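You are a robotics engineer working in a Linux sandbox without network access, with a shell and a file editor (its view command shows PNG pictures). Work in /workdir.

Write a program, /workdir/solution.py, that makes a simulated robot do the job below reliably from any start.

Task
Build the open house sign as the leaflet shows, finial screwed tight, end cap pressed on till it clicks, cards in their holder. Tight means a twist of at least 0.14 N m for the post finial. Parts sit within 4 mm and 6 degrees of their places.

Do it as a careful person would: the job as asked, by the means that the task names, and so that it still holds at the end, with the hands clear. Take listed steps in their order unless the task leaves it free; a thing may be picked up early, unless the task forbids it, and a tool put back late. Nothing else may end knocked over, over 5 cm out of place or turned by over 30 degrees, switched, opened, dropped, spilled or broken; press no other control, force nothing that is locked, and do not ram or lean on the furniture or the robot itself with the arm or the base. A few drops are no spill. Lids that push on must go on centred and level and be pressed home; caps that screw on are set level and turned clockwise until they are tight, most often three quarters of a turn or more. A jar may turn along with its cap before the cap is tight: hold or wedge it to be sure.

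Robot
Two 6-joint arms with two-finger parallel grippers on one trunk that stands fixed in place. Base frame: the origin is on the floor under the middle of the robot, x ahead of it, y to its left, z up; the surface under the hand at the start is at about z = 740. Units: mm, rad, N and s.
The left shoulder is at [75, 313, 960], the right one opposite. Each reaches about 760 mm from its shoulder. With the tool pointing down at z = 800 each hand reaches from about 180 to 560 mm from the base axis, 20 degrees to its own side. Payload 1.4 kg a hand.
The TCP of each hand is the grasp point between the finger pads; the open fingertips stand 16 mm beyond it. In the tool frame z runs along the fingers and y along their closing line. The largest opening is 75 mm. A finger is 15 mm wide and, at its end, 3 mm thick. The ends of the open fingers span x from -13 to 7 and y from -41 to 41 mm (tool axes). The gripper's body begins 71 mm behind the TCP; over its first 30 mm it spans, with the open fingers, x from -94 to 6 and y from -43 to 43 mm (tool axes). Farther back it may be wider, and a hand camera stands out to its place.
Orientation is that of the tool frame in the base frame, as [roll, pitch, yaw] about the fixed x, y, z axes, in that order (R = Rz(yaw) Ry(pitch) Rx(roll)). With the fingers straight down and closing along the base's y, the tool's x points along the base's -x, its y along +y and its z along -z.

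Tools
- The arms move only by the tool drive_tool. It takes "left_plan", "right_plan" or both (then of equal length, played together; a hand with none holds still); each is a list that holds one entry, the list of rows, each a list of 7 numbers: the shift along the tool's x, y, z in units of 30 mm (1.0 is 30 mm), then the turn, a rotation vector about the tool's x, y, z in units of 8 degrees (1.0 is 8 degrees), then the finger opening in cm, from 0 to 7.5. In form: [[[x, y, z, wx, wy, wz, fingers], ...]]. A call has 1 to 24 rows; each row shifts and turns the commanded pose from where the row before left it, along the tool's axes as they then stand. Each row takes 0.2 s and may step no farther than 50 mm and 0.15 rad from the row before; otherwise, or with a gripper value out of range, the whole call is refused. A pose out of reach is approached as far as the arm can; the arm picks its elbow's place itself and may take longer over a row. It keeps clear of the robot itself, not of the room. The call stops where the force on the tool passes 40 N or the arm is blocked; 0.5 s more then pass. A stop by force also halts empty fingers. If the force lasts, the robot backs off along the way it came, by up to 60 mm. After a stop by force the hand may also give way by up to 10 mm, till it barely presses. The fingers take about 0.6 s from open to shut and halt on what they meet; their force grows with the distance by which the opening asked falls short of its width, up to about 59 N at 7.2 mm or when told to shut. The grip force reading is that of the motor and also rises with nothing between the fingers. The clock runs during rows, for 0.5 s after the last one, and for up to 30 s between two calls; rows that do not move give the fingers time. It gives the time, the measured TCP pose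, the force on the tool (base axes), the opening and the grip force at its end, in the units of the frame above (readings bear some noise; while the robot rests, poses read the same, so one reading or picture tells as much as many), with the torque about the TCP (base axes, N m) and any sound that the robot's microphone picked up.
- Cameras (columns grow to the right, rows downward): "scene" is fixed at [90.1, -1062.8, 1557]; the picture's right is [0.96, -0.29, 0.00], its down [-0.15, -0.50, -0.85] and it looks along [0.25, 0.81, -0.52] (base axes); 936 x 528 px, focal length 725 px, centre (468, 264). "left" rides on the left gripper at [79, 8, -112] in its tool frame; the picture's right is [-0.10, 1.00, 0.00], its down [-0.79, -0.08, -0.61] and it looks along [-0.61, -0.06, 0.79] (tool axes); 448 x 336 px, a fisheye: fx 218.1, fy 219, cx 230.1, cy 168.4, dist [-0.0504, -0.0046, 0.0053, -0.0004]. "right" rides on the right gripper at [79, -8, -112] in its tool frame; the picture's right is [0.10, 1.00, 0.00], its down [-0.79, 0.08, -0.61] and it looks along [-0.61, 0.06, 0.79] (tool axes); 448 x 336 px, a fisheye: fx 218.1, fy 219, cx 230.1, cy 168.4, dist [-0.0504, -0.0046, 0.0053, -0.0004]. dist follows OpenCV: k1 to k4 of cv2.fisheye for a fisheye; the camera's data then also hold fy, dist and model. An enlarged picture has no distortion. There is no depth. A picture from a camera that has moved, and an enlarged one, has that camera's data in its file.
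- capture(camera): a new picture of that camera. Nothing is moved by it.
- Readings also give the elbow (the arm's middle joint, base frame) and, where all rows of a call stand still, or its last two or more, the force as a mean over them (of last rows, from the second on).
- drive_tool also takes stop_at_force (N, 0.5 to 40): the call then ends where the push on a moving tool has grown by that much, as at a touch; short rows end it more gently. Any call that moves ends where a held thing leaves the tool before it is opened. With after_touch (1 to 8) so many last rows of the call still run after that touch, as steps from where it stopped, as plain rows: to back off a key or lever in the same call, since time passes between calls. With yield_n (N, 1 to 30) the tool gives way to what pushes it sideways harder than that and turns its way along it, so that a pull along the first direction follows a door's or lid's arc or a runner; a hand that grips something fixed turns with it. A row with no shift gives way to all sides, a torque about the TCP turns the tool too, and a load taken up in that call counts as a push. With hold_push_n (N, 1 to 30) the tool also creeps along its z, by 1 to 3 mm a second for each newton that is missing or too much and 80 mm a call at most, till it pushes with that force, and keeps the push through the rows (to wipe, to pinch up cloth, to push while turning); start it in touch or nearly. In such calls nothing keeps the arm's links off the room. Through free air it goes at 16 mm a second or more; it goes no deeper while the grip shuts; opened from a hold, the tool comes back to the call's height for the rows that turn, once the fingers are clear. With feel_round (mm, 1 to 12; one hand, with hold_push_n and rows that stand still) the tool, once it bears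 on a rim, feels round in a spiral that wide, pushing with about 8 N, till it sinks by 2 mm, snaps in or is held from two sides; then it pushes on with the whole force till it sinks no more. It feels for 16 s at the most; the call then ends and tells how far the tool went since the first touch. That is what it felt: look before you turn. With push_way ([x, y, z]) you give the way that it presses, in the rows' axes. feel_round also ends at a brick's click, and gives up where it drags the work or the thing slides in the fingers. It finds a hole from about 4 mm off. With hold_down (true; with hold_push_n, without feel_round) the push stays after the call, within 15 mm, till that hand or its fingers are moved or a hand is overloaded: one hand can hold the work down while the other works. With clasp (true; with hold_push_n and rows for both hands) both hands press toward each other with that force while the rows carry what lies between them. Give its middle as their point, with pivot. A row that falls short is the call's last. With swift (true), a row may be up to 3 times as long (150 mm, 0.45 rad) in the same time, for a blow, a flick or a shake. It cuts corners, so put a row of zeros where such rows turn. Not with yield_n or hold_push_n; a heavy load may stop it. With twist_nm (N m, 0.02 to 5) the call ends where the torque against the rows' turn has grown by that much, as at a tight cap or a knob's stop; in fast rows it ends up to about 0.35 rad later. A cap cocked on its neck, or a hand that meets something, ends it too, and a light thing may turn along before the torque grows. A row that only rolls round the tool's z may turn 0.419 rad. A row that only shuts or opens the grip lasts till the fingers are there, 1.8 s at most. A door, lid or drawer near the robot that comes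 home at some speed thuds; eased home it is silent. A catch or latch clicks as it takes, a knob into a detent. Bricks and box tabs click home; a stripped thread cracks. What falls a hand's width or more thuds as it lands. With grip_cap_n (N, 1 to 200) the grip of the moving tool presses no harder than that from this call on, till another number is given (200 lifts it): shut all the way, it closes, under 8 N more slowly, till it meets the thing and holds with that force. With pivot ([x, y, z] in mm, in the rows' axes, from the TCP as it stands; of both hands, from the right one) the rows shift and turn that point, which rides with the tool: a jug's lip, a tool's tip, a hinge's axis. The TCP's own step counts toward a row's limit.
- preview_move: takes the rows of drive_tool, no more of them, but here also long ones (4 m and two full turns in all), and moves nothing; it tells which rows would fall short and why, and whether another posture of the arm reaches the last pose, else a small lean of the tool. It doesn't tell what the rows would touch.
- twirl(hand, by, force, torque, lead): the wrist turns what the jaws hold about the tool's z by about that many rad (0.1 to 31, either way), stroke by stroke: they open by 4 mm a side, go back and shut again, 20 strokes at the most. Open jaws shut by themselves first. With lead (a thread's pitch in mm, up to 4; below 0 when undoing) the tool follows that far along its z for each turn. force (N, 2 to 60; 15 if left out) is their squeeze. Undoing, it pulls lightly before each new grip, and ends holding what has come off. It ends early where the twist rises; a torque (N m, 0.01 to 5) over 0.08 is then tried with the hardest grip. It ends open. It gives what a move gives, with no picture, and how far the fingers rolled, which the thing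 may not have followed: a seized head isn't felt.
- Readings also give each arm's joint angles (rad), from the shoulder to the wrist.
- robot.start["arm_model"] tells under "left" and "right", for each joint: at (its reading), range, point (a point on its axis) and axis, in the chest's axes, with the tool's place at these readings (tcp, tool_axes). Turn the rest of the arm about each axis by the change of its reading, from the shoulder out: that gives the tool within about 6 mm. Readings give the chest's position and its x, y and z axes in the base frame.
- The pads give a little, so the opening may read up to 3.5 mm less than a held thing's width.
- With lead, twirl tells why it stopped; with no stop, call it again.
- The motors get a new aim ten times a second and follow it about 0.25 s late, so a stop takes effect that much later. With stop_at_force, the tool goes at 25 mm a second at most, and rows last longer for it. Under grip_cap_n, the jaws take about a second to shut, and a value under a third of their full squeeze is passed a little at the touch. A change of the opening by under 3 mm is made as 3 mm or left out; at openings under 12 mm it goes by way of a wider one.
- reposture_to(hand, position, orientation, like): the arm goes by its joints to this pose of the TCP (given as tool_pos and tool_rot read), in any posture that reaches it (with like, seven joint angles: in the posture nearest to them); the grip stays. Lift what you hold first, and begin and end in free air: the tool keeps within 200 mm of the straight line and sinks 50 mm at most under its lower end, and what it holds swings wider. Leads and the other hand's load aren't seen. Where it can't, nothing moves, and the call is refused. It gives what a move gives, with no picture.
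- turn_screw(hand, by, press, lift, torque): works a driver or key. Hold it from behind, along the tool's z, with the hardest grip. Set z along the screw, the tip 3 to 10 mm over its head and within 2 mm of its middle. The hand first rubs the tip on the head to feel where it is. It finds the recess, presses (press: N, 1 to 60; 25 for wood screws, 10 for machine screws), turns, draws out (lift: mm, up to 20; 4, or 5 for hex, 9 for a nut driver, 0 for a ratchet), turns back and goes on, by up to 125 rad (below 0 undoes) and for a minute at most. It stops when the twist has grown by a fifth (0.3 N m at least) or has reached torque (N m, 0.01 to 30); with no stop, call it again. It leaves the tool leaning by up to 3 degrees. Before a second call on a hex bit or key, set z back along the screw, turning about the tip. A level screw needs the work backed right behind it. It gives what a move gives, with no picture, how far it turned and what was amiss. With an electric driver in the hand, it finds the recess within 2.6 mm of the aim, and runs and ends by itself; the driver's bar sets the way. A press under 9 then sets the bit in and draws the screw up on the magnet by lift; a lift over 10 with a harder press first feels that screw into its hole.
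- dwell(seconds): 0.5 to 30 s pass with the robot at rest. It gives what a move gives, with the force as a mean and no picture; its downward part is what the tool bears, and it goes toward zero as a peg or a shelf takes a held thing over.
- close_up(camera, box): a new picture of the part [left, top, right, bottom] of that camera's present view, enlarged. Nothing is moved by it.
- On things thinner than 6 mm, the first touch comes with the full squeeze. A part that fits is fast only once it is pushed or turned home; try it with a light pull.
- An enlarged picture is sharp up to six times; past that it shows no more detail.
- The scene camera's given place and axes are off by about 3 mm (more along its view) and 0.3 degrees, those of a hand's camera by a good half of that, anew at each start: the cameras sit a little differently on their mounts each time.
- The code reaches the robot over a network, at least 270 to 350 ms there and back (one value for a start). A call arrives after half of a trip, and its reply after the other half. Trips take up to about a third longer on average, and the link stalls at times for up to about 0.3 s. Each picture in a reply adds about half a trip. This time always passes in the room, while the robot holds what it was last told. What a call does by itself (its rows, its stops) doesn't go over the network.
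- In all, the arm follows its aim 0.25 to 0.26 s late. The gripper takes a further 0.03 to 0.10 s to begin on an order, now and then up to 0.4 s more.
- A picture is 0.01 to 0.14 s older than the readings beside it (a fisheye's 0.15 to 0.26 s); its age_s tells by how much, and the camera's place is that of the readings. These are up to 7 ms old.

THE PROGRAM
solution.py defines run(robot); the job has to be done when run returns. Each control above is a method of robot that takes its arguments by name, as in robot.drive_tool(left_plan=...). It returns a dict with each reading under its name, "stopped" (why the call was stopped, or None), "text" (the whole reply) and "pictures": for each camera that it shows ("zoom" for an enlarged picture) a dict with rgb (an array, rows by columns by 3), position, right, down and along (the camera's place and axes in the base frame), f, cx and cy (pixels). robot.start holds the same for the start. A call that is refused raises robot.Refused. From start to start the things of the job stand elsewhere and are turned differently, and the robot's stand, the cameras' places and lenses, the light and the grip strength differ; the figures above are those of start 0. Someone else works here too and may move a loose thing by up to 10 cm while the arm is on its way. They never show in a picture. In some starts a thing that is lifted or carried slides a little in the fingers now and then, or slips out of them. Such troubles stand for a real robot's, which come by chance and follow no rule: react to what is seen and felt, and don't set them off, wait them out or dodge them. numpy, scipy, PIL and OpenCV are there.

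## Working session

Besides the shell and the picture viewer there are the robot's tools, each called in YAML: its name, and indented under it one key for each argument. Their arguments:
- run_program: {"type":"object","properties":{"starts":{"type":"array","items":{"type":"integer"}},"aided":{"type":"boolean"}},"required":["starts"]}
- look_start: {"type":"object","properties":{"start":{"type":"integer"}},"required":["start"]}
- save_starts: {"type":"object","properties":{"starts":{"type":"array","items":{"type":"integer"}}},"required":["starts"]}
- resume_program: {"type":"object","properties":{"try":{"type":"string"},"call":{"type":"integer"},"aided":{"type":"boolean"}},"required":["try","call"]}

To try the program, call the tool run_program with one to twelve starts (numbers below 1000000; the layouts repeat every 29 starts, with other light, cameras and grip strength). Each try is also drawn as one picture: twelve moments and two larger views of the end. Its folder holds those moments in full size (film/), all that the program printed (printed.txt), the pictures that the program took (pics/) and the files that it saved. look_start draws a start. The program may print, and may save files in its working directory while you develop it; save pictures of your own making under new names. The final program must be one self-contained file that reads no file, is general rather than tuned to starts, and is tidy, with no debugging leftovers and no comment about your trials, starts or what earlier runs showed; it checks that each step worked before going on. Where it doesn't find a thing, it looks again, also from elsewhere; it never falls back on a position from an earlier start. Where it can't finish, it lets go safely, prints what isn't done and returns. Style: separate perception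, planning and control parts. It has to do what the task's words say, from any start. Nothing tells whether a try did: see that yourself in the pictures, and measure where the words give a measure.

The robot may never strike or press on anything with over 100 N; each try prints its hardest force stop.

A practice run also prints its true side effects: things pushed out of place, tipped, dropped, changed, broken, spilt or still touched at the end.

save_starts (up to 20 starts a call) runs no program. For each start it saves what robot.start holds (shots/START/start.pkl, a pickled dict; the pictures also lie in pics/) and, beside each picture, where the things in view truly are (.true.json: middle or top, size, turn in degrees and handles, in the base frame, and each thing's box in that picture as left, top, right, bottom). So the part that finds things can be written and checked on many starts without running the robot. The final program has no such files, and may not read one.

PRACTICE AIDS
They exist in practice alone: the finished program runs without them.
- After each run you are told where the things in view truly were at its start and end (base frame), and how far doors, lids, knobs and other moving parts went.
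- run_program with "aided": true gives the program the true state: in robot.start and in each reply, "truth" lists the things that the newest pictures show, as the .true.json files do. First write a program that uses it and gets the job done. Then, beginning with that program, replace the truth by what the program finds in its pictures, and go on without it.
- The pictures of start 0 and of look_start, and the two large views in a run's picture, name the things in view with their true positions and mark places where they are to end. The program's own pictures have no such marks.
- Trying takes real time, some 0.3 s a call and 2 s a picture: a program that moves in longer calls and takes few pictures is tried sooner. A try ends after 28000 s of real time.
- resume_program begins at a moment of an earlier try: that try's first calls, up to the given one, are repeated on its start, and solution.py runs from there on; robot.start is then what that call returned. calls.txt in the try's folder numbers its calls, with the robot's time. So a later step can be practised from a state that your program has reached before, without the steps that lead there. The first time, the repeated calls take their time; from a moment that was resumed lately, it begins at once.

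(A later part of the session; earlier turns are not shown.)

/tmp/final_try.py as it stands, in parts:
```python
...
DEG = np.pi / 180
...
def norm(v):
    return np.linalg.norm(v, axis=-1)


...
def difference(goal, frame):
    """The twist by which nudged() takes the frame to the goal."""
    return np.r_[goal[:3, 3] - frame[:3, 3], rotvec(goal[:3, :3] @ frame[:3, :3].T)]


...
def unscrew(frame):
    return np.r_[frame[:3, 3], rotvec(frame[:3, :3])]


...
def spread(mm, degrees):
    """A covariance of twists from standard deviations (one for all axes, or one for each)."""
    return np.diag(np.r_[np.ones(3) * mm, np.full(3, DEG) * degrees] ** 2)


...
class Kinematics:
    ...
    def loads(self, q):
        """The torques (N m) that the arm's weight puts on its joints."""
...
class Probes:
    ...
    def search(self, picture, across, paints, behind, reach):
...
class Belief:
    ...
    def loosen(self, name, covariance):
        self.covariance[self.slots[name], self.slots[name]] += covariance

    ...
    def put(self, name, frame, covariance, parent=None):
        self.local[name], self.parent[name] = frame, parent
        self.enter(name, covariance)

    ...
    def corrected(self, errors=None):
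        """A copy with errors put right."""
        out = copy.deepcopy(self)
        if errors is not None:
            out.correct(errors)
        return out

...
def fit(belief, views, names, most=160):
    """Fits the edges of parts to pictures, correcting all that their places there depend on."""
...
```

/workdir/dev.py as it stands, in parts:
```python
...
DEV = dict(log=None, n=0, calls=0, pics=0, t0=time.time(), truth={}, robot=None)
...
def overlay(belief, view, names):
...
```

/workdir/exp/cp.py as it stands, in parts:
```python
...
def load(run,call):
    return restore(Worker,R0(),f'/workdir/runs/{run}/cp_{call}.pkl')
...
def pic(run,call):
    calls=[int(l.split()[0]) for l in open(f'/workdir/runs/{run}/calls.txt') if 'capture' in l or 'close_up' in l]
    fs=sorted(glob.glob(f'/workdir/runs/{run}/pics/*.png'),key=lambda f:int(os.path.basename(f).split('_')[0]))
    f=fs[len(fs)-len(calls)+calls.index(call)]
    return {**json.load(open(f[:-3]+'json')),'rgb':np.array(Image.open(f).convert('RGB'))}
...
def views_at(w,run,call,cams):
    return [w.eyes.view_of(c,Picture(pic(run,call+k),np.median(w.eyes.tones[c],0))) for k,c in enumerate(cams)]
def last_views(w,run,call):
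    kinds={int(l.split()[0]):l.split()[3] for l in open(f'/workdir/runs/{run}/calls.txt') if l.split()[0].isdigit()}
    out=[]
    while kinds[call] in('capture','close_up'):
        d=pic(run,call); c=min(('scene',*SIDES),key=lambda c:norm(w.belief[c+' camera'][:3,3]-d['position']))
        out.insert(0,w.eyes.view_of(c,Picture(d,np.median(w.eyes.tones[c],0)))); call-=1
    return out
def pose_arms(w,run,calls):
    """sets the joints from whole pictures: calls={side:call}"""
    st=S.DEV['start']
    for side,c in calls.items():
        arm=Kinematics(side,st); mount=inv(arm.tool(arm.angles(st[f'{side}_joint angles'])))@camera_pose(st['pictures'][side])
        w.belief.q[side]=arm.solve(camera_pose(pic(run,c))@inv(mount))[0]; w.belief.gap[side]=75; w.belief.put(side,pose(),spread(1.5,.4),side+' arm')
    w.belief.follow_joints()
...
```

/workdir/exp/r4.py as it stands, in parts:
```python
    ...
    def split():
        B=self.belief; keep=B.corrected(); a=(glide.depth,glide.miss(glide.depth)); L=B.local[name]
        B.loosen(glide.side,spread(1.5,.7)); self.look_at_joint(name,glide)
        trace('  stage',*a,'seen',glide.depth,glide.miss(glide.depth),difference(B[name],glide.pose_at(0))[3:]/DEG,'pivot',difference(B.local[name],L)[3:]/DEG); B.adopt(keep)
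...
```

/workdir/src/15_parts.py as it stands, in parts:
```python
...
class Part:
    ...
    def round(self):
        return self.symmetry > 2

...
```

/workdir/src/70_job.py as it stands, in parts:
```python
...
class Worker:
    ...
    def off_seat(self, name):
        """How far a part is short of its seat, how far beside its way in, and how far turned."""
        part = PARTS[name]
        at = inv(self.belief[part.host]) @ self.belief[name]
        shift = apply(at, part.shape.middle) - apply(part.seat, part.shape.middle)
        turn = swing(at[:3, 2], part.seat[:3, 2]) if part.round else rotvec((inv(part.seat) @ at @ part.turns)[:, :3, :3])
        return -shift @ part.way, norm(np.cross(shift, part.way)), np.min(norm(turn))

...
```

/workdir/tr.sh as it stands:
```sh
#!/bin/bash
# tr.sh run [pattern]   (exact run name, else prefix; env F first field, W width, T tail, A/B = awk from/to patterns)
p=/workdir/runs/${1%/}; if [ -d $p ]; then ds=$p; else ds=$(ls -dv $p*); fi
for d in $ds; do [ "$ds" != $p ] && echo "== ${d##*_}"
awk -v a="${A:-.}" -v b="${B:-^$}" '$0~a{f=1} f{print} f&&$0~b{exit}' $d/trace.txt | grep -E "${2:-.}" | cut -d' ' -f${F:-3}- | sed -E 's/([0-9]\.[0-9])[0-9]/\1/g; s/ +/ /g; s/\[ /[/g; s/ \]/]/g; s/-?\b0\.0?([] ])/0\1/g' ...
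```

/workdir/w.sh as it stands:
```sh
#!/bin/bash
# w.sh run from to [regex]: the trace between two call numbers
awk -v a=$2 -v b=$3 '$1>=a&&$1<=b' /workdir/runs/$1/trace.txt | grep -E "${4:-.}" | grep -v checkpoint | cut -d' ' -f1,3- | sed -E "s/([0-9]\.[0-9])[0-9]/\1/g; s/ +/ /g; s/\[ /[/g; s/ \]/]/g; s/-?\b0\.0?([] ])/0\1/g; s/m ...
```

```bash
cd /workdir; for r in 96 125; do echo == $r; F=1 W=170 ./tr.sh 053_start$r 'MOVE (holder|.*staging)|BASE|TROUBLE|WHERE|slide ' | cut -d' ' -f1,3- | sed -E 's/\] \[[^]]*,[^]]*\] ([0-9])/] \1/; s/,//g' | uniq -f1 | head -45; done
```

```text
== 96
52 BASE [-21. 0 -6.]
52 MOVE cap take right 20.0 staging
68 MOVE cap set down right 12.1 staging
81 MOVE holder take None inf 2.0 staging
153 MOVE holder sidestep None 23.4 2.0 staging
153 MOVE arm take right 11.1 staging
168 MOVE arm set down right 9.2 staging
182 MOVE cards take right 14.2 staging
198 MOVE cards set down right 14.1 staging
210 MOVE peg take left 13.5 staging
225 MOVE peg set down left 13.4 staging
251 slide [-95.5 -49.0 -4.3] [-90.3 -43.9 0.4 -0.5 1.0 -2.7] [11.9 0.8 -1.4] 27.6 off 4mm 0deg
253 slide [-72.3 -38.5 -5.5] [-66.0 -33.5 -0.2 -0.6 1.4 -3.0] [10.9 2.6 -2.3] 27.6 off 4mm 0deg
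255 slide [-48.6 -24.7 -5.8] [-41.6 -20.3 -1.2 -0.4 1.7 -2.1] [10.7 3.1 -2.1] 27.6 off 4mm 0deg
257 slide [-25.1 -11.1 -4.5] [-16.8 -7.3 -1.5 -0.5 2.0 0] [8.4 4.3 -4.0] 27.8 off 3mm 0deg
259 slide [-6.3 -0.4 -1.3] [3.1 2.3 -1.0 -0.4 2.0 3.7] [8.8 3.3 -1.1] 28.0 off 4mm 0deg
261 slide [0 3.4 0.4] [9.4 5.7 -0.8 -0.3 2.0 5.3] [11.7 -0.2 -2.6] 28.0 off 4mm 0deg
289 MOVE holder take right 29.6 staging
299 TROUBLE the right hand can't reach that far
299 WHERE stage make_move take come_up home_in steer_to aims <genexpr> joints joints_for
330 MOVE holder take right 29.7 staging
340 TROUBLE the right hand can't reach that far
340 WHERE stage make_move take come_up home_in steer_to aims <genexpr> joints joints_for
370 MOVE holder take right 30.3 staging
382 TROUBLE the right hand can't reach that far
382 WHERE stage make_move take come_up home_in steer_to aims <genexpr> joints joints_for
428 slide [99.7 45.0 5.9] [91.5 43.8 -0.7 0.1 -0.5 2.4] [-15.1 1.1 7.0] 27.6 off 4mm 0deg
430 slide [76.7 37.4 6.9] [65.0 35.9 -0.7 0.3 -0.7 2.5] [-13.5 -0.5 4.8] 27.6 off 6mm 0deg
432 slide [53.6 27.8 6.2] [39.2 27.2 -2.1 0.6 -0.6 1.4] [-13.4 -1.7 4.2] 27.6 off 7mm 0deg
434 slide [28.6 17.2 4.3] [11.9 16.0 -1.9 0.6 -0.8 -0.8] [-12.7 -5.2 4.2] 27.6 off 9mm 0deg
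436 slide [4.7 6.6 0.7] [-12.2 4.5 -2.3 0.8 -0.8 -3.9] [-10.8 -4.2 3.7] 27.6 off 10mm 1deg
438 slide [0.3 3.2 -0.3] [-15.8 -0.2 -1.3 0.9 -1. -4.8] [-11.7 -6.6 4.0] 27.6 off 10mm 1deg
475 TROUBLE the base isn't back in its place
475 WHERE slide_back
511 TROUBLE the left hand met something
511 WHERE slide_back slide_base hold_sign come_up_to_sign come_up home_in steer_to check_free
551 TROUBLE the left hand met something
551 WHERE slide_back slide_base hold_sign come_up_to_sign come_up home_in steer_to check_free
596 TROUBLE the left hand met something
596 WHERE install make_move take reach go check_free
668 TROUBLE the left hand met something
668 WHERE install make_move place travel go_if_free go check_free
768 TROUBLE the left hand met something
768 WHERE install make_move place travel go_if_free go check_free
913 TROUBLE the left hand met something
== 125
46 BASE [-21. 0 -6.]
46 MOVE holder take left 46.3 2.0 staging
113 MOVE holder sidestep None 23.3 2.0 staging
113 MOVE arm take right 10.2 staging
128 MOVE arm set down right 8.2 staging
142 MOVE cards take left 11.2 staging
155 MOVE cards set down left 11.0 staging
167 MOVE peg take left 13.5 staging
181 MOVE peg set down left 13.4 staging
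207 slide [-105.9 8.6 -3.4] [-84.5 9.7 6.5 -0.4 -0.7 -0.1] [9.7 -3.4 0.6] 27.7 off 0mm 1deg
209 slide [-80.3 -0.8 -5.9] [-55.3 1.9 5.2 -0.3 -0.4 -0.9] [9.7 -3.4 -4.6] 28.1 off 1mm 0deg
211 slide [-55.2 -4.4 -6.2] [-28.8 -1.5 4.4 -0.6 -0.3 -0.1] [10.6 -2.5 -4.7] 28.1 off 1mm 0deg
213 slide [-29.7 -5.2 -6.2] [-0.7 -4.6 4.9 -1.1 -0.3 1.8] [8.1 0.4 -6.3] 28.4 off 0mm 0deg
215 slide [-11.2 -1.7 -4.2] [21.4 -2.8 5.8 -1.3 -0.4 5.2] [9.4 1.9 -6.1] 28.7 off 1mm 0deg
217 slide [-2.9 2.4 -1.6] [30.5 -1.4 6.1 -1.2 -0.4 8.5] [8.5 -0.9 -4.4] 29.0 off 1mm 1deg
243 MOVE holder take left 40.9 staging
262 MOVE holder set down left 11.9 staging
291 slide [92.9 -16.1 3.1] [85.6 -12.3 -0.2 -0.7 -0.1 -1.0] [-12.7 6.8 5.0] 27.7 off 6mm 1deg
293 slide [64.2 -8.2 3.3] [57.0 -4.5 -0.2 -0.7 -0.2 -0.7] [-15.8 7.8 6.7] 27.7 off 12mm 0deg
295 slide [34.0 -3.6 2.5] [26.8 0 0.2 -1.1 0 -1.8] [-16.1 8.4 9.5] 28.1 off 26mm 0deg
297 slide [5.3 1.9 1.3] [-1.8 5.6 -0.9 -0.8 0 -3.7] [-12.2 2.7 3.9] 27.7 off 34mm 0deg
299 slide [1.5 2.5 1.0] [-5.6 6.3 -1.1 -0.7 0 -4.1] [-13.5 3.9 6.7] 27.7 off 35mm 1deg
302 TROUBLE a move was stopped: stopped in row 1 (left hand): the force on the tool passed its limit at 40 N (the readings are from after the stop); the commanded p
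302 WHERE slide_back slide_base let_go grip drive
344 slide [21.5 -2.1 4.4] [13.8 4.4 -0.4 -0.7 0.3 1.7] [-13.7 -4.1 3.2] 27.7 off 7mm 0deg
346 slide [7.6 -2.9 1.9] [-1.0 6.8 0 -0.6 0.1 -0.7] [-18.5 -5.5 7.1] 27.7 off 10mm 0deg
348 slide [3.0 -4.2 1.2] [-7.9 7.7 -0.8 -0.9 0.4 -1.9] [-11.7 1.8 5.5] 27.7 off 13mm 0deg
350 slide [1.0 -4.6 0.7] [-11.9 7.3 -1.1 -1.2 1.1 -3.1] [-7.9 6.1 3.6] 27.7 off 14mm 1deg
560 slide [-7.5 5.1 -4.7] [-6.1 2.8 -2.3 0.8 0.4 -2.5] [5.2 -9.8 0] 27.4 off 1mm 0deg
562 slide [-1.8 1.6 -1.9] [1.2 -1.6 -1.2 0.5 0.1 0.8] [3.3 -8.8 0] 27.7 off 0mm 0deg
564 slide [0.6 -0.1 -0.5] [3.3 -4.5 -1.1 0.6 0.2 2.4] [-3.6 -6.0 1.2] 27.7 off 1mm 0deg
```

```bash
cd /workdir && for r in 103 80 76 42 77; do echo == $r; F=1 W=170 ./tr.sh 053_start$r 'MOVE (holder|.*staging)|BASE|slide ' | cut -d' ' -f1,3- | sed -E 's/\] \[[^]]*,[^]]*\] ([0-9])/] \1/; s/,//g' | uniq -f1 | head -12; done
```

```text
== 103
44 BASE [-42. 0 -6.]
44 MOVE holder take None inf 2.0 staging
169 slide [-23.7 -6.2 -7.3] [-17.8 -4.1 -2.3 0.7 0.7 -3.9] [11.0 -3.8 0.6] 27.7 off 4mm 0deg
171 slide [-9.8 -4.1 -4.1] [-3.2 -2.5 -2.2 0.6 1.1 0] [10.6 -1.7 0.3] 27.7 off 4mm 0deg
173 slide [-3.1 -2.4 -2.1] [3.6 -2.7 -1.3 0.3 0.6 2.2] [9.9 -2.9 -0.2] 27.7 off 4mm 0deg
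175 slide [-2.7 -2.3 -1.8] [4.0 -2.1 -1.3 0.3 0.7 2.6] [6.4 -1.0 0.8] 27.7 off 4mm 0deg
177 slide [-2.5 -2.3 -1.8] [4.8 -2.2 -0.9 0.3 0.6 3.0] [0.5 -0.4 2.2] 27.7 off 4mm 0deg
== 80
52 BASE [-42. 0 21.]
52 MOVE rider take None inf 2.0 staging
248 slide [-16.0 -7.6 6.7] [-15.6 -3.4 0.7 -0.2 0.2 4.3] [8.3 2.6 0.7] 27.7 off 3mm 0deg
250 slide [-4.9 -4.4 1.2] [-6.0 -0.3 0.4 -0.4 0.3 -1.8] [5.5 6.4 0.9] 27.8 off 3mm 0deg
252 slide [-2.6 -3.6 0] [-4.1 0.2 1.7 -0.6 0.4 -3.4] [8.8 6.0 2.9] 28.0 off 3mm 0deg
== 76
90 BASE [-42. 0 18.]
277 slide [-14.8 -2.9 5.0] [-14.6 -4.4 2.0 -1.0 0.5 4.] [7.2 4.3 -0.7] 27.7 off 9mm 0deg
279 slide [-3.2 -3.1 0.3] [-2.5 -4.7 1.6 -1.1 0.2 -0.8] [6.3 6.3 -0.6] 27.7 off 10mm 1deg
281 slide [-1.9 -3.2 -0.1] [-1.5 -4.3 1.1 -1.3 0.1 -1.2] [7.1 5.8 0.2] 27.4 off 9mm 0deg
== 42
67 BASE [-42. 0 0]
223 slide [-17.8 -7.7 -2.4] [-17.8 -7.7 -2.4 0.1 0.4 -3.5] [10.1 2.4 -3.3] 27.5 off 12mm 4deg
225 slide [-5.3 -5.2 -2.5] [-5.3 -5.2 -2.0 0.2 0 -3.6] [11.2 2.8 -3.2] 27.5 off 14mm 5deg
227 slide [-4.6 -4.0 -2.1] [-4.6 -4.0 -2.4 0.2 0.3 -3.0] [9.1 2.3 -2.5] 27.5 off 14mm 5deg
229 slide [-2.1 -2.1 -1.2] [-2.1 -2.1 -2.3 0.1 0.2 -1.8] [9.2 3.2 -1.8] 27.8 off 13mm 5deg
271 slide [-6.8 -3.5 -4.5] [-6.8 -3.5 -0.8 0.6 0 -3.9] [5.0 0.1 0.3] 27.5 off 10mm 2deg
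273 slide [-2.7 -2.7 -2.7] [-2.7 -2.7 -1.3 0.8 -0.1 -1.4] [2.8 -0.7 -0.6] 27.8 off 12mm 3deg
275 slide [-0.4 -2.0 -1.7] [-0.4 -2.0 -1.8 0.8 -0.3 0] [-2.6 -1.8 0.1] 28.0 off 13mm 4deg
277 slide [0.5 -1.0 -0.9] [0.5 -1.0 -1.3 0.8 -0.6 1.1] [-2.5 -0.1 3.8] 28.0 off 14mm 4deg
== 77
58 BASE [-42. 0 -12.]
161 MOVE peg take right 28.3 staging
179 MOVE peg set down right 19.2 staging
258 slide [-25.1 0.8 -9.6] [-18.1 -3.9 -0.3 0.2 0.1 -6.1] [9.0 -1.6 0.7] 27.9 off 5mm 0deg
260 slide [-5.0 0.4 -2.9] [3.4 -5.2 -0.1 0 -0.4 1.4] [8.1 -1.1 0] 27.9 off 5mm 0deg
262 slide [0 -0.6 -0.7] [9.4 -6.1 0.7 0 -0.7 3.8] [0.4 -4.8 2.2] 27.9 off 5mm 0deg
```

```bash
cd /workdir && W=150 ./w.sh 053_start96 436 600 'fit.*(base|post)|FIND|TROUBLE|TEXT|MOVE|LAG|gap' | cut -c1-110 | head -40; W=100 ./w.sh 053_start125 289 303 'fit'; W=160 ./w.sh 053_start96 289 299 'steer|fit.*holder'; ls runs/053_start125/pics | wc -l
```

```text
436 #194 base+ n108 f52 w28 0.9mm 1.5deg
438 #195 base+ n116 f52 w29 1.5mm 0.4deg
447 #196 base+ n372 f16 w3 7.6mm 1.7deg
449 #197 base n422 f25 w2 8.2mm 1.8deg
451 #198 base n175 f83 w63
451 FIND base 0 0.8 off 3mm 0deg
451 #199 base+ n54 f26 w42 1.3mm 0.2deg
451 #200 base+ n189 f43 w50 0.2mm 0.1deg
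455 FIND rack 0 0.5 off 3mm 0deg
475 TROUBLE the base isnt back in its place
480 #215 base+ n412 f41 w60 0.1mm 0.0deg
480 #216 base+ n61 f24 w41 0.2mm 0.0deg
480 #217 base+ n188 f44 w50 0.2mm 0.0deg
503 #228 base+ n279 f61 w55 1.4mm 0.3deg
506 LAG [-3.3 0.5 -7.4 0.4 1.5 -0.2] [-0.3 0.6 0.3 -0.5 0.3 -0.1] [-8.1 2.2 5.2]
508 #229 base+ n245 f54 w50 2.1mm 0.7deg
509 LAG [-6.1 0.7 -12.4 0.7 2.8 -0.4] [-0.3 0.7 0.2 -0.5 0.3 -0.1] [-8.0 1.5 5.3]
510 LAG [-8.3 1.6 -14.8 0.9 3.2 -0.4] [-0.3 0.7 0.2 -0.5 0.3 -0.1] [-8.5 2.8 5.6]
511 TROUBLE the left hand met something
519 #230 base+ n410 f40 w61 0.1mm 0.0deg
519 #231 base+ n58 f22 w40 0.1mm 0.0deg
519 #232 base+ n190 f43 w52 0.2mm 0.0deg
544 #244 base+ n279 f53 w61 2.1mm 0.2deg
547 LAG [-3.6 1.4 -8.7 0.6 1.9 -0.8] [-0.3 0.6 0.1 -0.2 0.2 -0.2] [-8.9 2.5 7.0]
549 #245 base+ n256 f54 w49 2.1mm 0.4deg
550 LAG [-10.8 2.9 -17.1 1.4 3.9 -1.2] [-0.3 0.6 0.1 -0.2 0.2 -0.1] [-8.3 1.7 7.5]
551 TROUBLE the left hand met something
559 #246 base+ n411 f41 w60 0.1mm 0.0deg
559 #247 base+ n58 f22 w40 0.1mm 0.0deg
559 #248 base+ n189 f44 w52 0.1mm 0.0deg
579 MOVE post take left 2.3 
584 #260 base n149 f83 w56 0.9mm 0.2deg
584 #261 post n160 f59 w23 10.4mm 1.7deg
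590 #262 base n134 f83 w62 0.9mm 0.3deg
590 #263 post n149 f60 w27 0.1mm 0.5deg
592 LAG [-1.3 0.8 -7.8 0.3 0.8 -0.2] [-0.3 0.6 -0.1 0.2 0.2 -0.2] [-9.8 2.2 7.0]
593 LAG [-4.5 0.9 -10.0 0.4 1.4 -0.2] [-0.3 0.6 -0.1 0.2 0.2 -0.1] [-9.2 3.1 6.3]
594 gap 27.4 28
595 LAG [13.4 -8.5 20.1 -3.1 -4.9 0] [-0.3 0.6 -0.2 0.4 0.2 -0.1] [0.5 -1.0 -18.0]
595 LAG [13.4 -8.5 20.1 -3.1 -4.9 0] [-0.3 0.6 -0.2 0.4 0.2 -0.1] [0.5 -1.0 -18.0]
291 #127 base+ n36 f43 w18 8.2mm 4.4deg
293 #128 base+ n57 f32 w17 6.3mm 0.3deg
295 #129 base+ n75 f19 w12 12.0mm 1.3deg
297 #130 base+ n76 f23 w13 12.2mm 0.7deg
299 #131 base+ n77 f23 w16 13.3mm 1.0deg
293 #129 holder n162 f64 w49 1.2mm 0.1deg
294 steer -30.0 [1.2 -0.7 0.9] [0 -0.5 0]
295 steer -16 [0.9 0.5 2.3] [0.1 -0.7 0.2]
296 steer -6 [0.2 0.4 0.2] [0.1 -0.3 0.2]
298 #131 holder n160 f45 w35 17.2mm 1.0deg
299 steer 0 [-4.4 -1.2 2.1] [0.2 -0.8 0.2]
299 WHERE stage make_move take come_up home_in steer_to aims <genexpr> joints joints_for
706
```

```bash
cd /workdir/exp && cat > t8.py <<'E'
from cp import *
ims=[pic(r,c)['rgb'] for r,c in (('053_start125',293),('053_start125',297),('053_start125',299),('053_start96',434),('053_start96',438),('053_start42',229))]
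ims=[cv2.resize(i,(400,400)) for i in ims]
cv2.imwrite('/workdir/v/a.png',np.vstack([np.hstack(ims[:3]),np.hstack(ims[3:])])[...,::-1])
E
python3 t8.py
```

```text
(no output)
```

View /workdir/v/a.png

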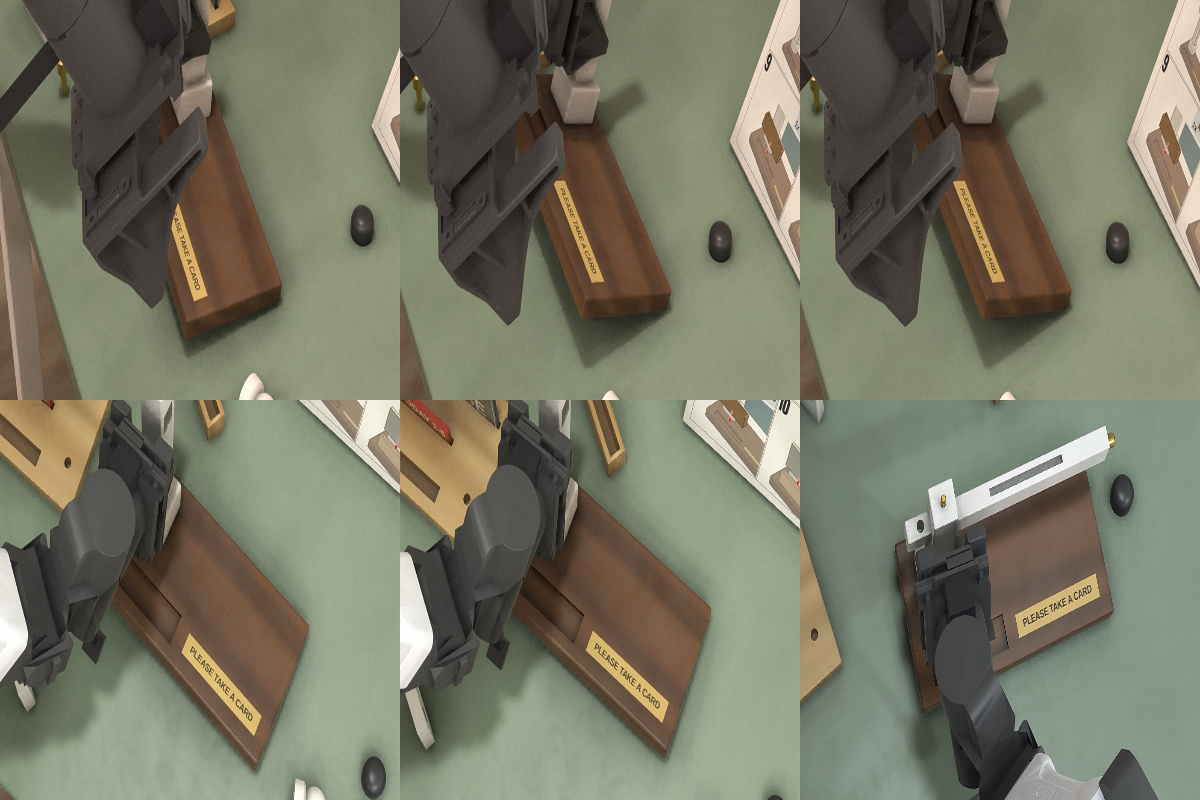

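```bash
cd /workdir/exp && awk '$1>=438&&$1<=452' ../runs/053_start96/calls.txt | awk '{printf "%s:%s ",$1,$4}'; cat > t8.py <<'E'
from cp import *
r='053_start96'
a=[cv2.resize(pic(r,c)['rgb'],s) for c,s in ((445,(600,338)),(508,(338,338)),(507,(338,338)))]
b=[cv2.imread(f'/workdir/runs/{r}/f{n}.jpg')[...,::-1] for n in (129,131)]
b=cv2.resize(np.hstack(b),(1276,319))
cv2.imwrite('/workdir/v/a.png',np.vstack([np.hstack(a),b])[...,::-1])
for c in (382,475,511):
    w=load(r,c); print(c,*[(n,w.belief[n][:3,3].round(),round(np.degrees(np.arctan2(*w.belief[n][1::-1,0])))) for n in ('base','post','rack')],w.off_seat('post'))
E
python3 t8.py
```

```text
438:close_up 439:drive_tool 440:drive_tool 441:drive_tool 442:drive_tool 443:drive_tool 444:drive_tool 445:capture 446:capture 447:capture 448:close_up 449:close_up 450:close_up 451:close_up 452:close_up 382 ('base', array([456., -72., 740.]), -91) ('post', array([483.,  12., 752.]), -91) ('rack', array([572., 227., 740.]), -89) (np.float64(0.1215667859674312), np.float64(0.3640917696761678), np.float64(0.010475582481883752))
475 ('base', array([562.,  62., 740.]), -91) ('post', array([589., 146., 752.]), -91) ('rack', array([575., 272., 740.]), -91) (np.float64(-0.606850961200962), np.float64(13.70566297974355), np.float64(0.1276472166391131))
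511 ('base', array([562.,  62., 740.]), -91) ('post', array([589., 146., 752.]), -91) ('rack', array([575., 272., 740.]), -91) (np.float64(-0.6515798868999525), np.float64(14.192424187203054), np.float64(0.1322456640420994))
```

View /workdir/v/a.png

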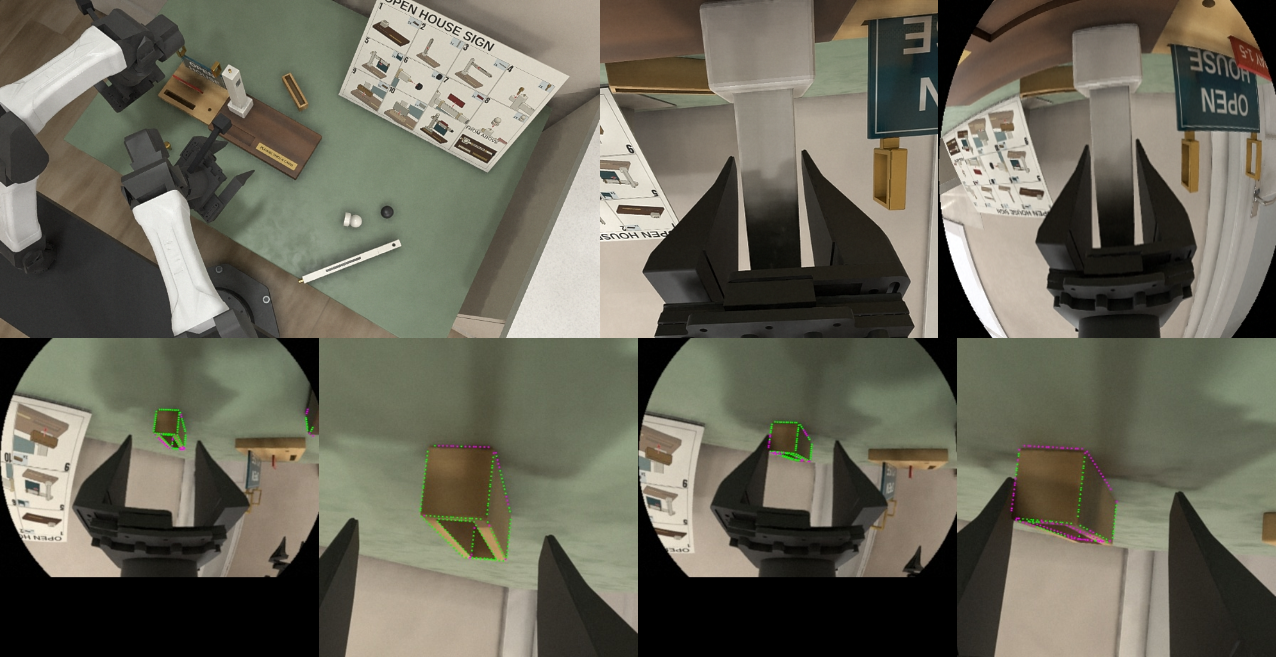

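```bash
cd /workdir && grep -n -A22 -E "def (close_ups|follow|best_fit)\(" src/38_eyes.py | cut -d- -f2- | cut -c1-160; grep -n -A26 "^def find_path" src/52_path.py | cut -d- -f2-; W=160 ./w.sh 053_start96 330 382 'steer|fit.*holder|LAG'; for r in 154 38; do F=1 W=100 ./tr.sh 053_start$r 'MOVE holder|TROUBLE' ; done
```

```text
48:    def best_fit(self, views, names, doubts, belief=None):
        """Fits parts to views, allowing the first of them ever more of a move."""
        best = None
        for doubt in doubts:
            trial = (belief or self.belief).corrected()
            trial.loosen(names[0], doubt)
            sighting = fit(trial, views, names)
            if best is None or sighting.merit > best.merit + 0.04 + 6 / max(sighting.expected, 1):
                best = sighting
            if best.merit > self.WELL_SEEN or not best.merit:
                break
        trace_fit(self.belief, best, views, names)
        return best

    def recalibrated(self, sighting, views, names):
        """A sighting, or a better one in which the flaws of an arm whose camera disagrees are found anew."""
        for side in SIDES:
            if sighting.found < 0.62 and sighting.expected > 150 and any(view.camera == f"{side} camera" for view in views):
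                trial = sighting.belief.corrected()
                trial.doubt_arm(side, 0.6)
                other = fit(trial, views, names)
                gain = 0.04 if alike(other.belief[side], sighting.belief[side], 10, 6) else 0.15
                likely = alike(other.belief[side], sighting.belief[side], 22, 7)
-
76:    def follow(self, views, names, doubts):
        """Corrects the belief by a sighting of parts. False if they aren't where they were, None if they are hidden."""
        best = self.best_fit(views, names, doubts)
        if best.merit > self.SEEN:
            self.belief.adopt(best.belief)
        return bool(best.merit > self.SEEN) if best.merit else None

    def consider(self, views, name, at):
        """Moves a part to another pose on its parent, if views show it better there."""
        trial = self.belief.corrected()
        trial.local[name] = at
        if fit(trial, views, [name]).merit > fit(self.belief, views, [name]).merit:
            self.belief.adopt(trial)

    def shows_faintly(self, views, name, doubt):
        """Whether a part whose edges are dim from glare or shade has stayed; the belief is then corrected."""
        sighting = self.best_fit(views, [name], [doubt])
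        if stayed := sighting.found > 0.2 and paint_share(sighting.belief, views, name) > 0.5 and sighting.weakest > 0.08:
            self.belief.adopt(sighting.belief)
        return bool(stayed)

    def near_pinch(self, name, at, views, slips):
        """The best sighting of a held part near a pose in the hand; slips are (mm, degrees) between the pads."""
-
119:    def close_ups(self, name, at, count=2):
        """Enlarged views of a part at a pose, from the cameras that see it best."""
        shape, skin = PARTS[name].shape, apply(at, part_skin(name))
        middle = apply(at, shape.middle)
        merits = {camera: self.in_sight(camera, skin, name) - norm(self.belief[f"{camera} camera"][:3, 3] - middle) / 5000
                  for camera in self.lenses}
        return [view for camera in sorted(merits, key=merits.get)[-count:] if merits[camera] > 0.1
                for view in self.close(camera, middle, shape.radius + 25)]

    def try_guess(self, name, guess, views, raised):
        """The best sighting of a part near a guessed pose, which may be the wrong way round."""
        def sighting_near(at, angle):
            trial, at = self.belief.corrected(), turned(at, angle * Z, apply(at, part.shape.middle))
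            trial.put(name, at, on_table(at, 3 + part.shape.radius / 25, min(400 / part.shape.radius, 12), tilt, part.shape.middle))
            for other in contents:
                trial.put(other, RACK_SLOTS[other], spread((1, 0.5, 0.2), (2, 0.2, 0.5)), name)
            return fit(trial, views, [name, *contents])

        part, on_axis = PARTS[name], abs(guess[2, 2]) > 0.99
        contents = [other for other in RACK_SLOTS if name == "rack" and other not in self.belief.slots]
        views = views if name == "leaflet" else self.close_ups(name, guess)
        count = 1 if on_axis and (part.symmetry > 1 or part.footing) else 8 if part.round else 2
        tilt = 14 if raised else 2 if part.footing or (part.round and not on_axis) else 0.02 if name == "base" else 0.2
55:def find_path(arm, space, gap, load, start, goal, rounds=3):
    """Joint waypoints that keep well clear of everything, except close to both ends; None if there are none.

    A load is not swung out wide of the ground between the ends, so that it stays over the table. Each
    round of the search takes less care than the one before.
    """
    def clearances(q):
        return np.stack([each.of_arm(arm, q, gap, load) for each in (space, CLUTTER)], 1)

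    def free(q, care):
        places = arm.tool(q)[:, :3, 3]
        away = norm(places[:, None] - end_places)
        needed = np.minimum((end_clearances - (5 - 4 * care, 6) + care * away[..., None] * (0.1, 0.2)).min(1), (5 + 9 * care, 0))
        wide = (places - np.clip(places, np.minimum(end_places.min(0), 380), end_places.max(0)))[:, :2]
        return (clearances(q) >= needed).all(1) & (care * norm(wide) * bool(load) < 60)

    ends, random = np.array([start, goal]), np.random.default_rng(0)
    end_clearances, end_places = clearances(ends), arm.tool(ends)[:, :3, 3]
    if free(joint_line(start, goal, 8), 1).all():
        return [goal]
    for count, care in ((120, 1), (200, 0.6), (400, 0.2))[:rounds]:
        shares = np.clip(random.uniform(-0.4, 1.4, (count, 1)), 0, 1)
        scales = random.choice((0.08, 0.2, 0.5), (count, 1))
        nodes = start + shares * (goal - start) + scales * random.normal((0, -0.9, -0.4, 0, 0, 0), 0.7, (count, 6))
        nodes = np.vstack([np.clip(nodes, arm.low + 0.05, arm.high - 0.05), *(escapes(arm, end, random) for end in ends)])
        if chain := cheapest_chain(np.vstack([ends, nodes[free(nodes, care)]]), functools.partial(free, care=care)):
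            return chain
334 #149 holder n160 f63 w48 0.8mm 0.4deg
335 steer -30.0 [2.0 1.6 3.8] [0.1 -0.7 0.2]
336 steer -30.0 [0 -0.7 -1.0] [-0.1 -0.1 0.1]
337 LAG [-3.3 -2.1 -6.2 -0.4 1.3 -0.5] [0.4 1.3 -0.8 0.2 0.1 -0.2] [-7.8 -4.7 1.1]
337 steer -16 [1.2 1.2 1.7] [0.1 -0.5 0.3]
338 LAG [-3.1 -2.0 -6.7 -0.3 1.3 -0.5] [0.4 1.3 -0.9 0.2 0.1 -0.2] [-7.2 -4.3 2.2]
338 steer -6 [0.4 0.5 1.6] [0.1 -0.4 0.3]
340 #151 holder n160 f46 w22 16.4mm 1.4deg
340 WHERE stage make_move take come_up home_in steer_to aims <genexpr> joints joints_for
355 #159 holder n372 f13 w6 1.7mm 0.3deg
357 #160 holder n128 f83 w54 p97
359 #161 holder n165 f82 w53 p98
361 #162 holder n164 f81 w53 p98
374 #169 holder n120 f71 w51 1.8mm 0.7deg
375 steer -30.0 [1.0 1.2 3.1] [0 -0.6 0.4]
376 steer -30.0 [0 0.7 0.7] [-0.1 -0.3 0.4]
377 steer -16 [0.7 0 0.2] [0 -0.6 0.4]
378 steer -6 [0.5 0.1 1.2] [0 -0.6 0.4]
380 #171 holder n150 f48 w35 17.1mm 1.2deg
381 steer 0 [-2.1 -0.4 3.1] [0.6 -0.9 0.2]
382 steer 0 [-5.0 -1.8 -2.3] [0.3 -0.2 0.1]
382 WHERE stage make_move take come_up home_in steer_to aims <genexpr> joints joints_for
49 564s MOVE holder take left 45.2 2.0 staging
137 979s MOVE holder sidestep None 23.3 2.0 staging
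278 1269s MOVE holder take right 28.5 staging
282 1277s TROUBLE the holder isn't where it should lie
317 1341s MOVE holder take right 27.1 staging
332 1362s MOVE holder set down right 15.7 staging
378 1449s TROUBLE a move was stopped: stopped in row 1 (left hand): the force on the tool passed its
48 575s MOVE holder take left 47.8 2.0 staging
112 900s MOVE holder sidestep None 23.3 2.0 staging
243 1180s MOVE holder take right 32.6 staging
261 1213s MOVE holder set down right 21.0 staging
```

```bash
cd /workdir/exp && cat > t8.py <<'E'
from cp import *
r='053_start96'
h0=load(r,289).belief['holder']; w=load(r,340); B=w.belief; views=last_views(w,r,340)
print(h0[:3,3],B['holder'][:3,3],'cam',B['right camera'][:3,3],'tcp',B['right'][:3,3],unscrew(B.local['right']))
a=[overlay(B,v,['holder']) for v in views]
B.local['holder']=h0
a+=[overlay(B,views[1],['holder'])]
cv2.imwrite('/workdir/v/a.png',np.hstack(a)[...,::-1])
E
python3 t8.py
```

```text
[695.26  51.24 739.85] [707.73  41.84 740.24] cam [574.99 -83.64 782.  ] tcp [668.95  13.72 766.3 ] [ 0.84  0.25  0.71 -0.   -0.    0.  ]
```

View /workdir/v/a.png

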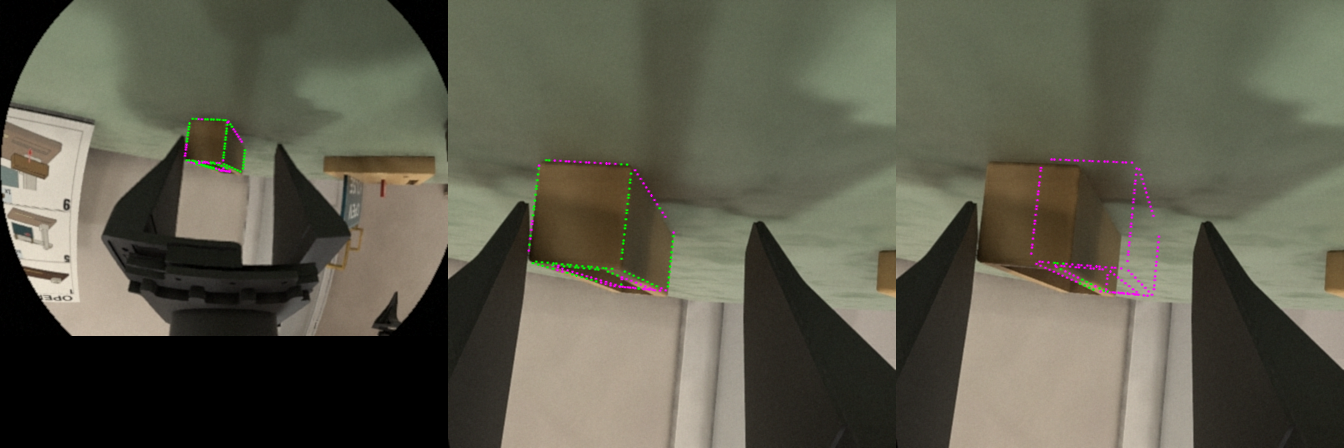

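```bash
cd /workdir/exp && cat > t8.py <<'E'
from cp import *
r='053_start96'
h0=load(r,289).belief['holder']; w=load(r,340); B=w.belief; views=last_views(w,r,340)
B.local['holder']=h0
a=[overlay(B,views[0],['holder','rack','leaflet','panel'])[:336]]+[pic(r,333)['rgb']]
cv2.imwrite('/workdir/v/a.png',cv2.resize(np.hstack(a)[...,::-1],None,fx=1.5,fy=1.5))
E
python3 t8.py; cd ..; W=160 ./w.sh 053_start96 299 334 'FIND|fit.*holder|LAG';  W=160 ./w.sh 053_start96 340 370 'FIND'
```

```text
315 #139 holder n374 f13 w6 2.5mm 0.6deg
317 #140 holder n127 f82 w51 p96
319 #141 holder n165 f82 w54 p98
321 #142 holder n164 f82 w54 p97
321 FIND holder 0 0.7 off 4mm 0deg
334 #149 holder n160 f63 w48 0.8mm 0.4deg
361 FIND holder 0 0.7 off 3mm 1deg
```

View /workdir/v/a.png

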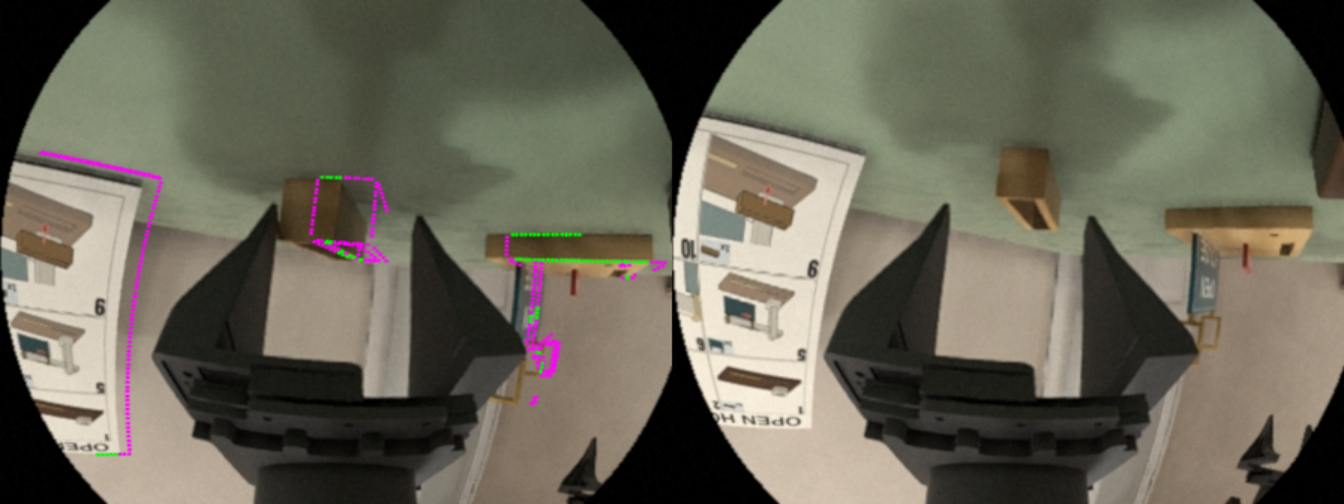

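```bash
cd /workdir; W=160 ./w.sh 053_start96 289 382 'fit.*base|RECAL|recal' | head -30; cd exp; cat > t8.py <<'E'
from cp import *
r='053_start96'
for c in (289,299,340,382):
    B=load(r,c).belief; print(c,B.arms['right'].flaws[:6]/DEG,B.arms['right'].flaws[12:]/DEG,B.q['right'],B.arms['right'].loads(B.q['right']))
E
python3 t8.py; sed -n 60,75p ../src/38_eyes.py; grep -n -A25 "^class RobotBelief" ../src/35_belief.py | cut -d- -f2-;  grep -n -A16 "def read(" ../src/35_belief.py | cut -d- -f2-
```

```text
293 #128 base+ n13 f52 w43 0.4mm 0.0deg
298 #130 base+ n0 f0 w0
306 #132 base+ n319 f73 w55 0.1mm 0.0deg
306 #133 base+ n5 f87 w50
306 #134 base+ n153 f72 w51 0.2mm 0.0deg
334 #148 base+ n15 f51 w43 1.9mm 0.2deg
340 #150 base+ n0 f0 w0
346 #152 base+ n319 f72 w56 0.0mm 0.1deg
346 #153 base+ n5 f68 w50 0.2mm 0.0deg
346 #154 base+ n156 f72 w52 0.2mm 0.0deg
374 #168 base+ n11 f48 w42 1.3mm 0.2deg
380 #170 base+ n0 f0 w0
289 [-0.17  0.51 -0.13  3.25  0.91  0.4 ] [0.03 0.05 0.52 1.06] [ 1.    0.55 -0.4   1.2  -0.54 -1.89] [0.   9.45 5.26 0.54 0.21 0.  ]
299 [-0.18  0.52 -0.14  3.23  0.87  0.38] [0.03 0.05 0.51 1.06] [ 0.43  1.48 -1.16  0.36  0.19 -0.23] [ 0.   14.05  5.99  1.22 -0.04  0.  ]
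340 [-0.21  0.51 -0.11  3.24  0.93  0.59] [0.03 0.06 0.48 1.06] [ 0.45  1.38 -0.96  0.26  0.19 -0.23] [ 0.   13.9   5.96  1.22 -0.04  0.  ]
382 [-0.26  0.48 -0.11  3.2   0.9   0.64] [0.03 0.06 0.46 1.05] [ 0.44  1.48 -1.13  0.32  0.18 -0.23] [ 0.   14.05  5.99  1.23 -0.04  0.  ]
        return best

    def recalibrated(self, sighting, views, names):
        """A sighting, or a better one in which the flaws of an arm whose camera disagrees are found anew."""
        for side in SIDES:
            if sighting.found < 0.62 and sighting.expected > 150 and any(view.camera == f"{side} camera" for view in views):
                trial = sighting.belief.corrected()
                trial.doubt_arm(side, 0.6)
                other = fit(trial, views, names)
                gain = 0.04 if alike(other.belief[side], sighting.belief[side], 10, 6) else 0.15
                likely = alike(other.belief[side], sighting.belief[side], 22, 7)
                if likely and other.expected > 150 and other.found > max(sighting.found + gain, 0.38 + gain):
                    trace("RECAL", side, sighting.expected, sighting.found, other.found, difference(other.belief[side], sighting.belief[side]) / (1, 1, 1, DEG, DEG, DEG))
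                    sighting = other
        return sighting

90:class RobotBelief(Belief):
    """A belief that also holds the hands, whose poses follow from the joints, and the cameras."""

    FLAWS = np.r_[np.array([0, 0.4, 0, 0, 0, 0]) * DEG, 0, 0, -1.6, np.array([0, -1, 0, 0.04, 0.04, 0.45, 0.95]) * DEG]
    FLAW_DOUBTS = np.r_[np.array([0.8, 0.8, 0.6, 2.2, 2, 5]) * DEG, 7, 6, 2.5,
                        np.array([0.2, 0.5, 0.1, 0.03, 0.03, 0.25, 0.4]) * DEG]
    HAND_DOUBT = spread(0.8, 0.18)

    def __init__(self, start):
        super().__init__()
        self.arms = {side: Kinematics(side, start) for side in SIDES}
        self.q, self.gap, self.wrists = {}, {}, {}
        self.put("scene camera", camera_pose(start["pictures"]["scene"]), spread((3, 3, 6), 0.3))
        for side, arm in self.arms.items():
            self.q[side] = arm.angles(start[f"{side}_joint angles"])
            mount = inv(arm.tool(self.q[side])) @ camera_pose(start["pictures"][side])
            arm.flaws = self.FLAWS.copy()
            self.enter(f"{side} arm", np.diag(self.FLAW_DOUBTS ** 2))
            self.put(side, pose(), self.HAND_DOUBT, f"{side} arm")
            self.put(f"{side} camera", mount, spread(1.5, 0.2), side)
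        self.read(start)

    def read(self, reply):
        """Takes in new readings. What the arm's model leaves unexplained changes as the arm moves."""
        for side, arm in self.arms.items():
            q = arm.angles(reply[f"{side}_joint angles"])
112:    def read(self, reply):
        """Takes in new readings. What the arm's model leaves unexplained changes as the arm moves."""
        for side, arm in self.arms.items():
            q = arm.angles(reply[f"{side}_joint angles"])
            moved = np.abs(q - self.q[side]).max()
            if moved > 0:
                kept = 0.85 * np.exp(-moved / 0.3)
                self.doubt_arm(side, 0.04 * np.sqrt(min(moved, 1)))
                self.fade(side, kept, self.HAND_DOUBT)
                self.local[side] = screw(kept * unscrew(self.local[side]))
            self.q[side], self.gap[side] = q, reply[f"{side}_finger_gap"]
        self.follow_joints()

    def doubt_arm(self, side, share):
        self.fade(f"{side} arm", np.sqrt(1 - share ** 2), np.diag(self.FLAW_DOUBTS ** 2))

    def follow_joints(self):
```

```bash
cd /workdir; grep -h RECAL runs/04[89]*/trace.txt runs/05*/trace.txt | wc -l; grep RECAL runs/04[89]*/trace.txt runs/05*/trace.txt | python3 -c "
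import sys,re,numpy as np
for l in sys.stdin:
    v=np.array(re.search(r'\[(.*)\]',l).group(1).split(),float)
    if np.linalg.norm(v[3:])>1.5: print(l.split('/')[1],l.split(':')[1].split()[0],l.split()[3:7],v.round(1))" | head -30; for r in 154 38; do F=1 W=100 A='MOVE holder take right' B='set down' ./tr.sh 053_start$r 'fit.*holder|steer|held|TROUBLE' | tail -13 ; done
```

```text
45
048_start63 378 ['left', '520.7', '0.56', '0.64'] [ 0.4 -3.6 -5.   1.2 -0.8  0.7]
049_start50 107 ['right', '202.8', '0.6', '0.81'] [-2.2  2.7 -0.3 -1.4 -1.4 -0. ]
049_start50 115 ['right', '200.3', '0.5', '0.69'] [-2.1  2.1 -0.9 -1.2 -1.2  0.1]
049_start50 127 ['right', '191.1', '0.56', '0.8'] [ 4.1 -5.   1.2  2.6  2.8  0.8]
052_start84 288 ['left', '557.2', '0.54', '0.67'] [-3.2  3.8  6.2 -1.5  0.4 -1. ]
052_start96 671 ['right', '1520.85', '0.34', '0.54'] [-16.8   9.6  -2.5  -0.    0.5   1.7]
052_start96 681 ['right', '952.25', '0.46', '0.67'] [12.4 -9.   3.6 -0.3  1.5 -1.6]
052_start96 691 ['right', '1023.05', '0.44', '0.67'] [-7.   8.2 -4.6  0.3 -1.6  0.7]
053_start96 603 ['left', '240.55', '0.46', '0.55'] [ 2.4  3.4 -7.1 -0.4  1.   1.8]
053_start96 776 ['left', '190.1', '0.48', '0.58'] [-5.2  6.7  1.8 -0.4 -0.2  2. ]
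296 1291s fit#137 holder n304 f1 w1 moved 0.4mm 0.2deg
298 1301s fit#138 holder n119 f84 w55 p96 moved 0.0mm 0.0deg
300 1304s fit#139 holder n159 f83 w53 p98 moved 0.0mm 0.0deg
302 1307s fit#140 holder n159 f84 w56 p98 moved 0.0mm 0.0deg
320 1347s fit#153 holder n164 f62 w49 moved 2.8mm 0.7deg
321 1348s steer -30.0 [1.4 2.2 1.9] [0.2 -0.5 0.1]
322 1349s steer -30.0 [0.5 0.5 0.4] [0 -0.2 0]
323 1350s steer -16 [0.8 -0.3 1.2] [0.1 -0.6 0.1]
324 1350s steer -6 [1.4 -0.1 1.2] [0.2 -0.7 0.1]
326 1352s fit#155 holder n163 f57 w41 moved 7.8mm 0.8deg
327 1353s steer 0 [0.1 -0.9 0.4] [0.3 -0.6 0.3]
332 1360s fit#157 holder n205 f42 w20 moved 2.1mm 1.1deg
332 1361s held [-1.8 -0.3 1.0 1.1 8.4 0.1]
261 1210s fit#132 holder n174 f24 w7 moved 16.6mm 23.2deg
261 1210s fit#133 holder n216 f21 w7 moved 6.9mm 8.7deg
261 1210s fit#134 holder n168 f25 w12 moved 14.9mm 20.5deg
261 1211s fit#135 holder n155 f23 w6 moved 21.6mm 32.8deg
261 1211s fit#136 holder n174 f33 w13 moved 1.5mm 3.8deg
261 1211s fit#137 holder n157 f23 w7 moved 21.3mm 32.4deg
261 1211s fit#138 holder n218 f21 w8 moved 5.4mm 8.5deg
261 1211s fit#139 holder n172 f23 w15 moved 10.6mm 15.4deg
261 1212s fit#140 holder n182 f34 w7 moved 3.0mm 1.7deg
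261 1212s fit#141 holder n182 f15 w6 moved 26.7mm 29.1deg
261 1212s fit#142 holder n144 f19 w7 moved 26.9mm 39.8deg
261 1212s fit#143 holder n174 f28 w10 moved 8.6mm 12.4deg
261 1213s held [-5.1 -0.1 0.6 0.4 -0.3 0]
```

```bash
cd /workdir/exp && cat > t8.py <<'E'
from cp import *
r='053_start96'; S.DEV['quiet']=1
h0=load(r,289).belief['holder']
for c in (292,297,333,339,373,379):
    w=load(r,289); B=w.belief
    pose_arms(w,r,{'right':c}); B.gap['right']=70
    v=views_at(w,r,c,['right'])
    T=B.corrected(); T.loosen('right',spread(10,2))
    for n in ('holder','rack','leaflet'): T.put(n,T[n],spread(.1,.05))
    s=fit(T,v,['holder','rack','leaflet'])
    print(c,B.q['right'],round(s.found,2),difference(s.belief['right'],B['right'])/(1,1,1,DEG,DEG,DEG))
E
python3 t8.py
```

```text
292 [ 0.44  1.17 -0.62  0.13  0.19 -0.24] 0.71 [-0.62 -2.73  1.09 -0.06  0.05 -0.58]
297 [ 0.45  1.38 -0.96  0.27  0.19 -0.23] 0.74 [-13.02   8.65  -1.6    0.16   0.33   0.36]
333 [ 0.44  1.16 -0.62  0.14  0.2  -0.24] 0.7 [-1.37 -2.    0.77 -0.15  0.15 -0.58]
339 [ 0.45  1.38 -0.96  0.26  0.19 -0.23] 0.73 [-13.13   7.74  -1.52  -0.01   0.57   0.33]
373 [ 0.44  1.16 -0.62  0.12  0.19 -0.24] 0.71 [-0.86 -1.35  1.17 -0.19  0.19 -0.5 ]
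379 [ 0.45  1.37 -0.95  0.25  0.18 -0.23] 0.73 [-12.47   7.3   -1.54  -0.04   0.6    0.33]
```

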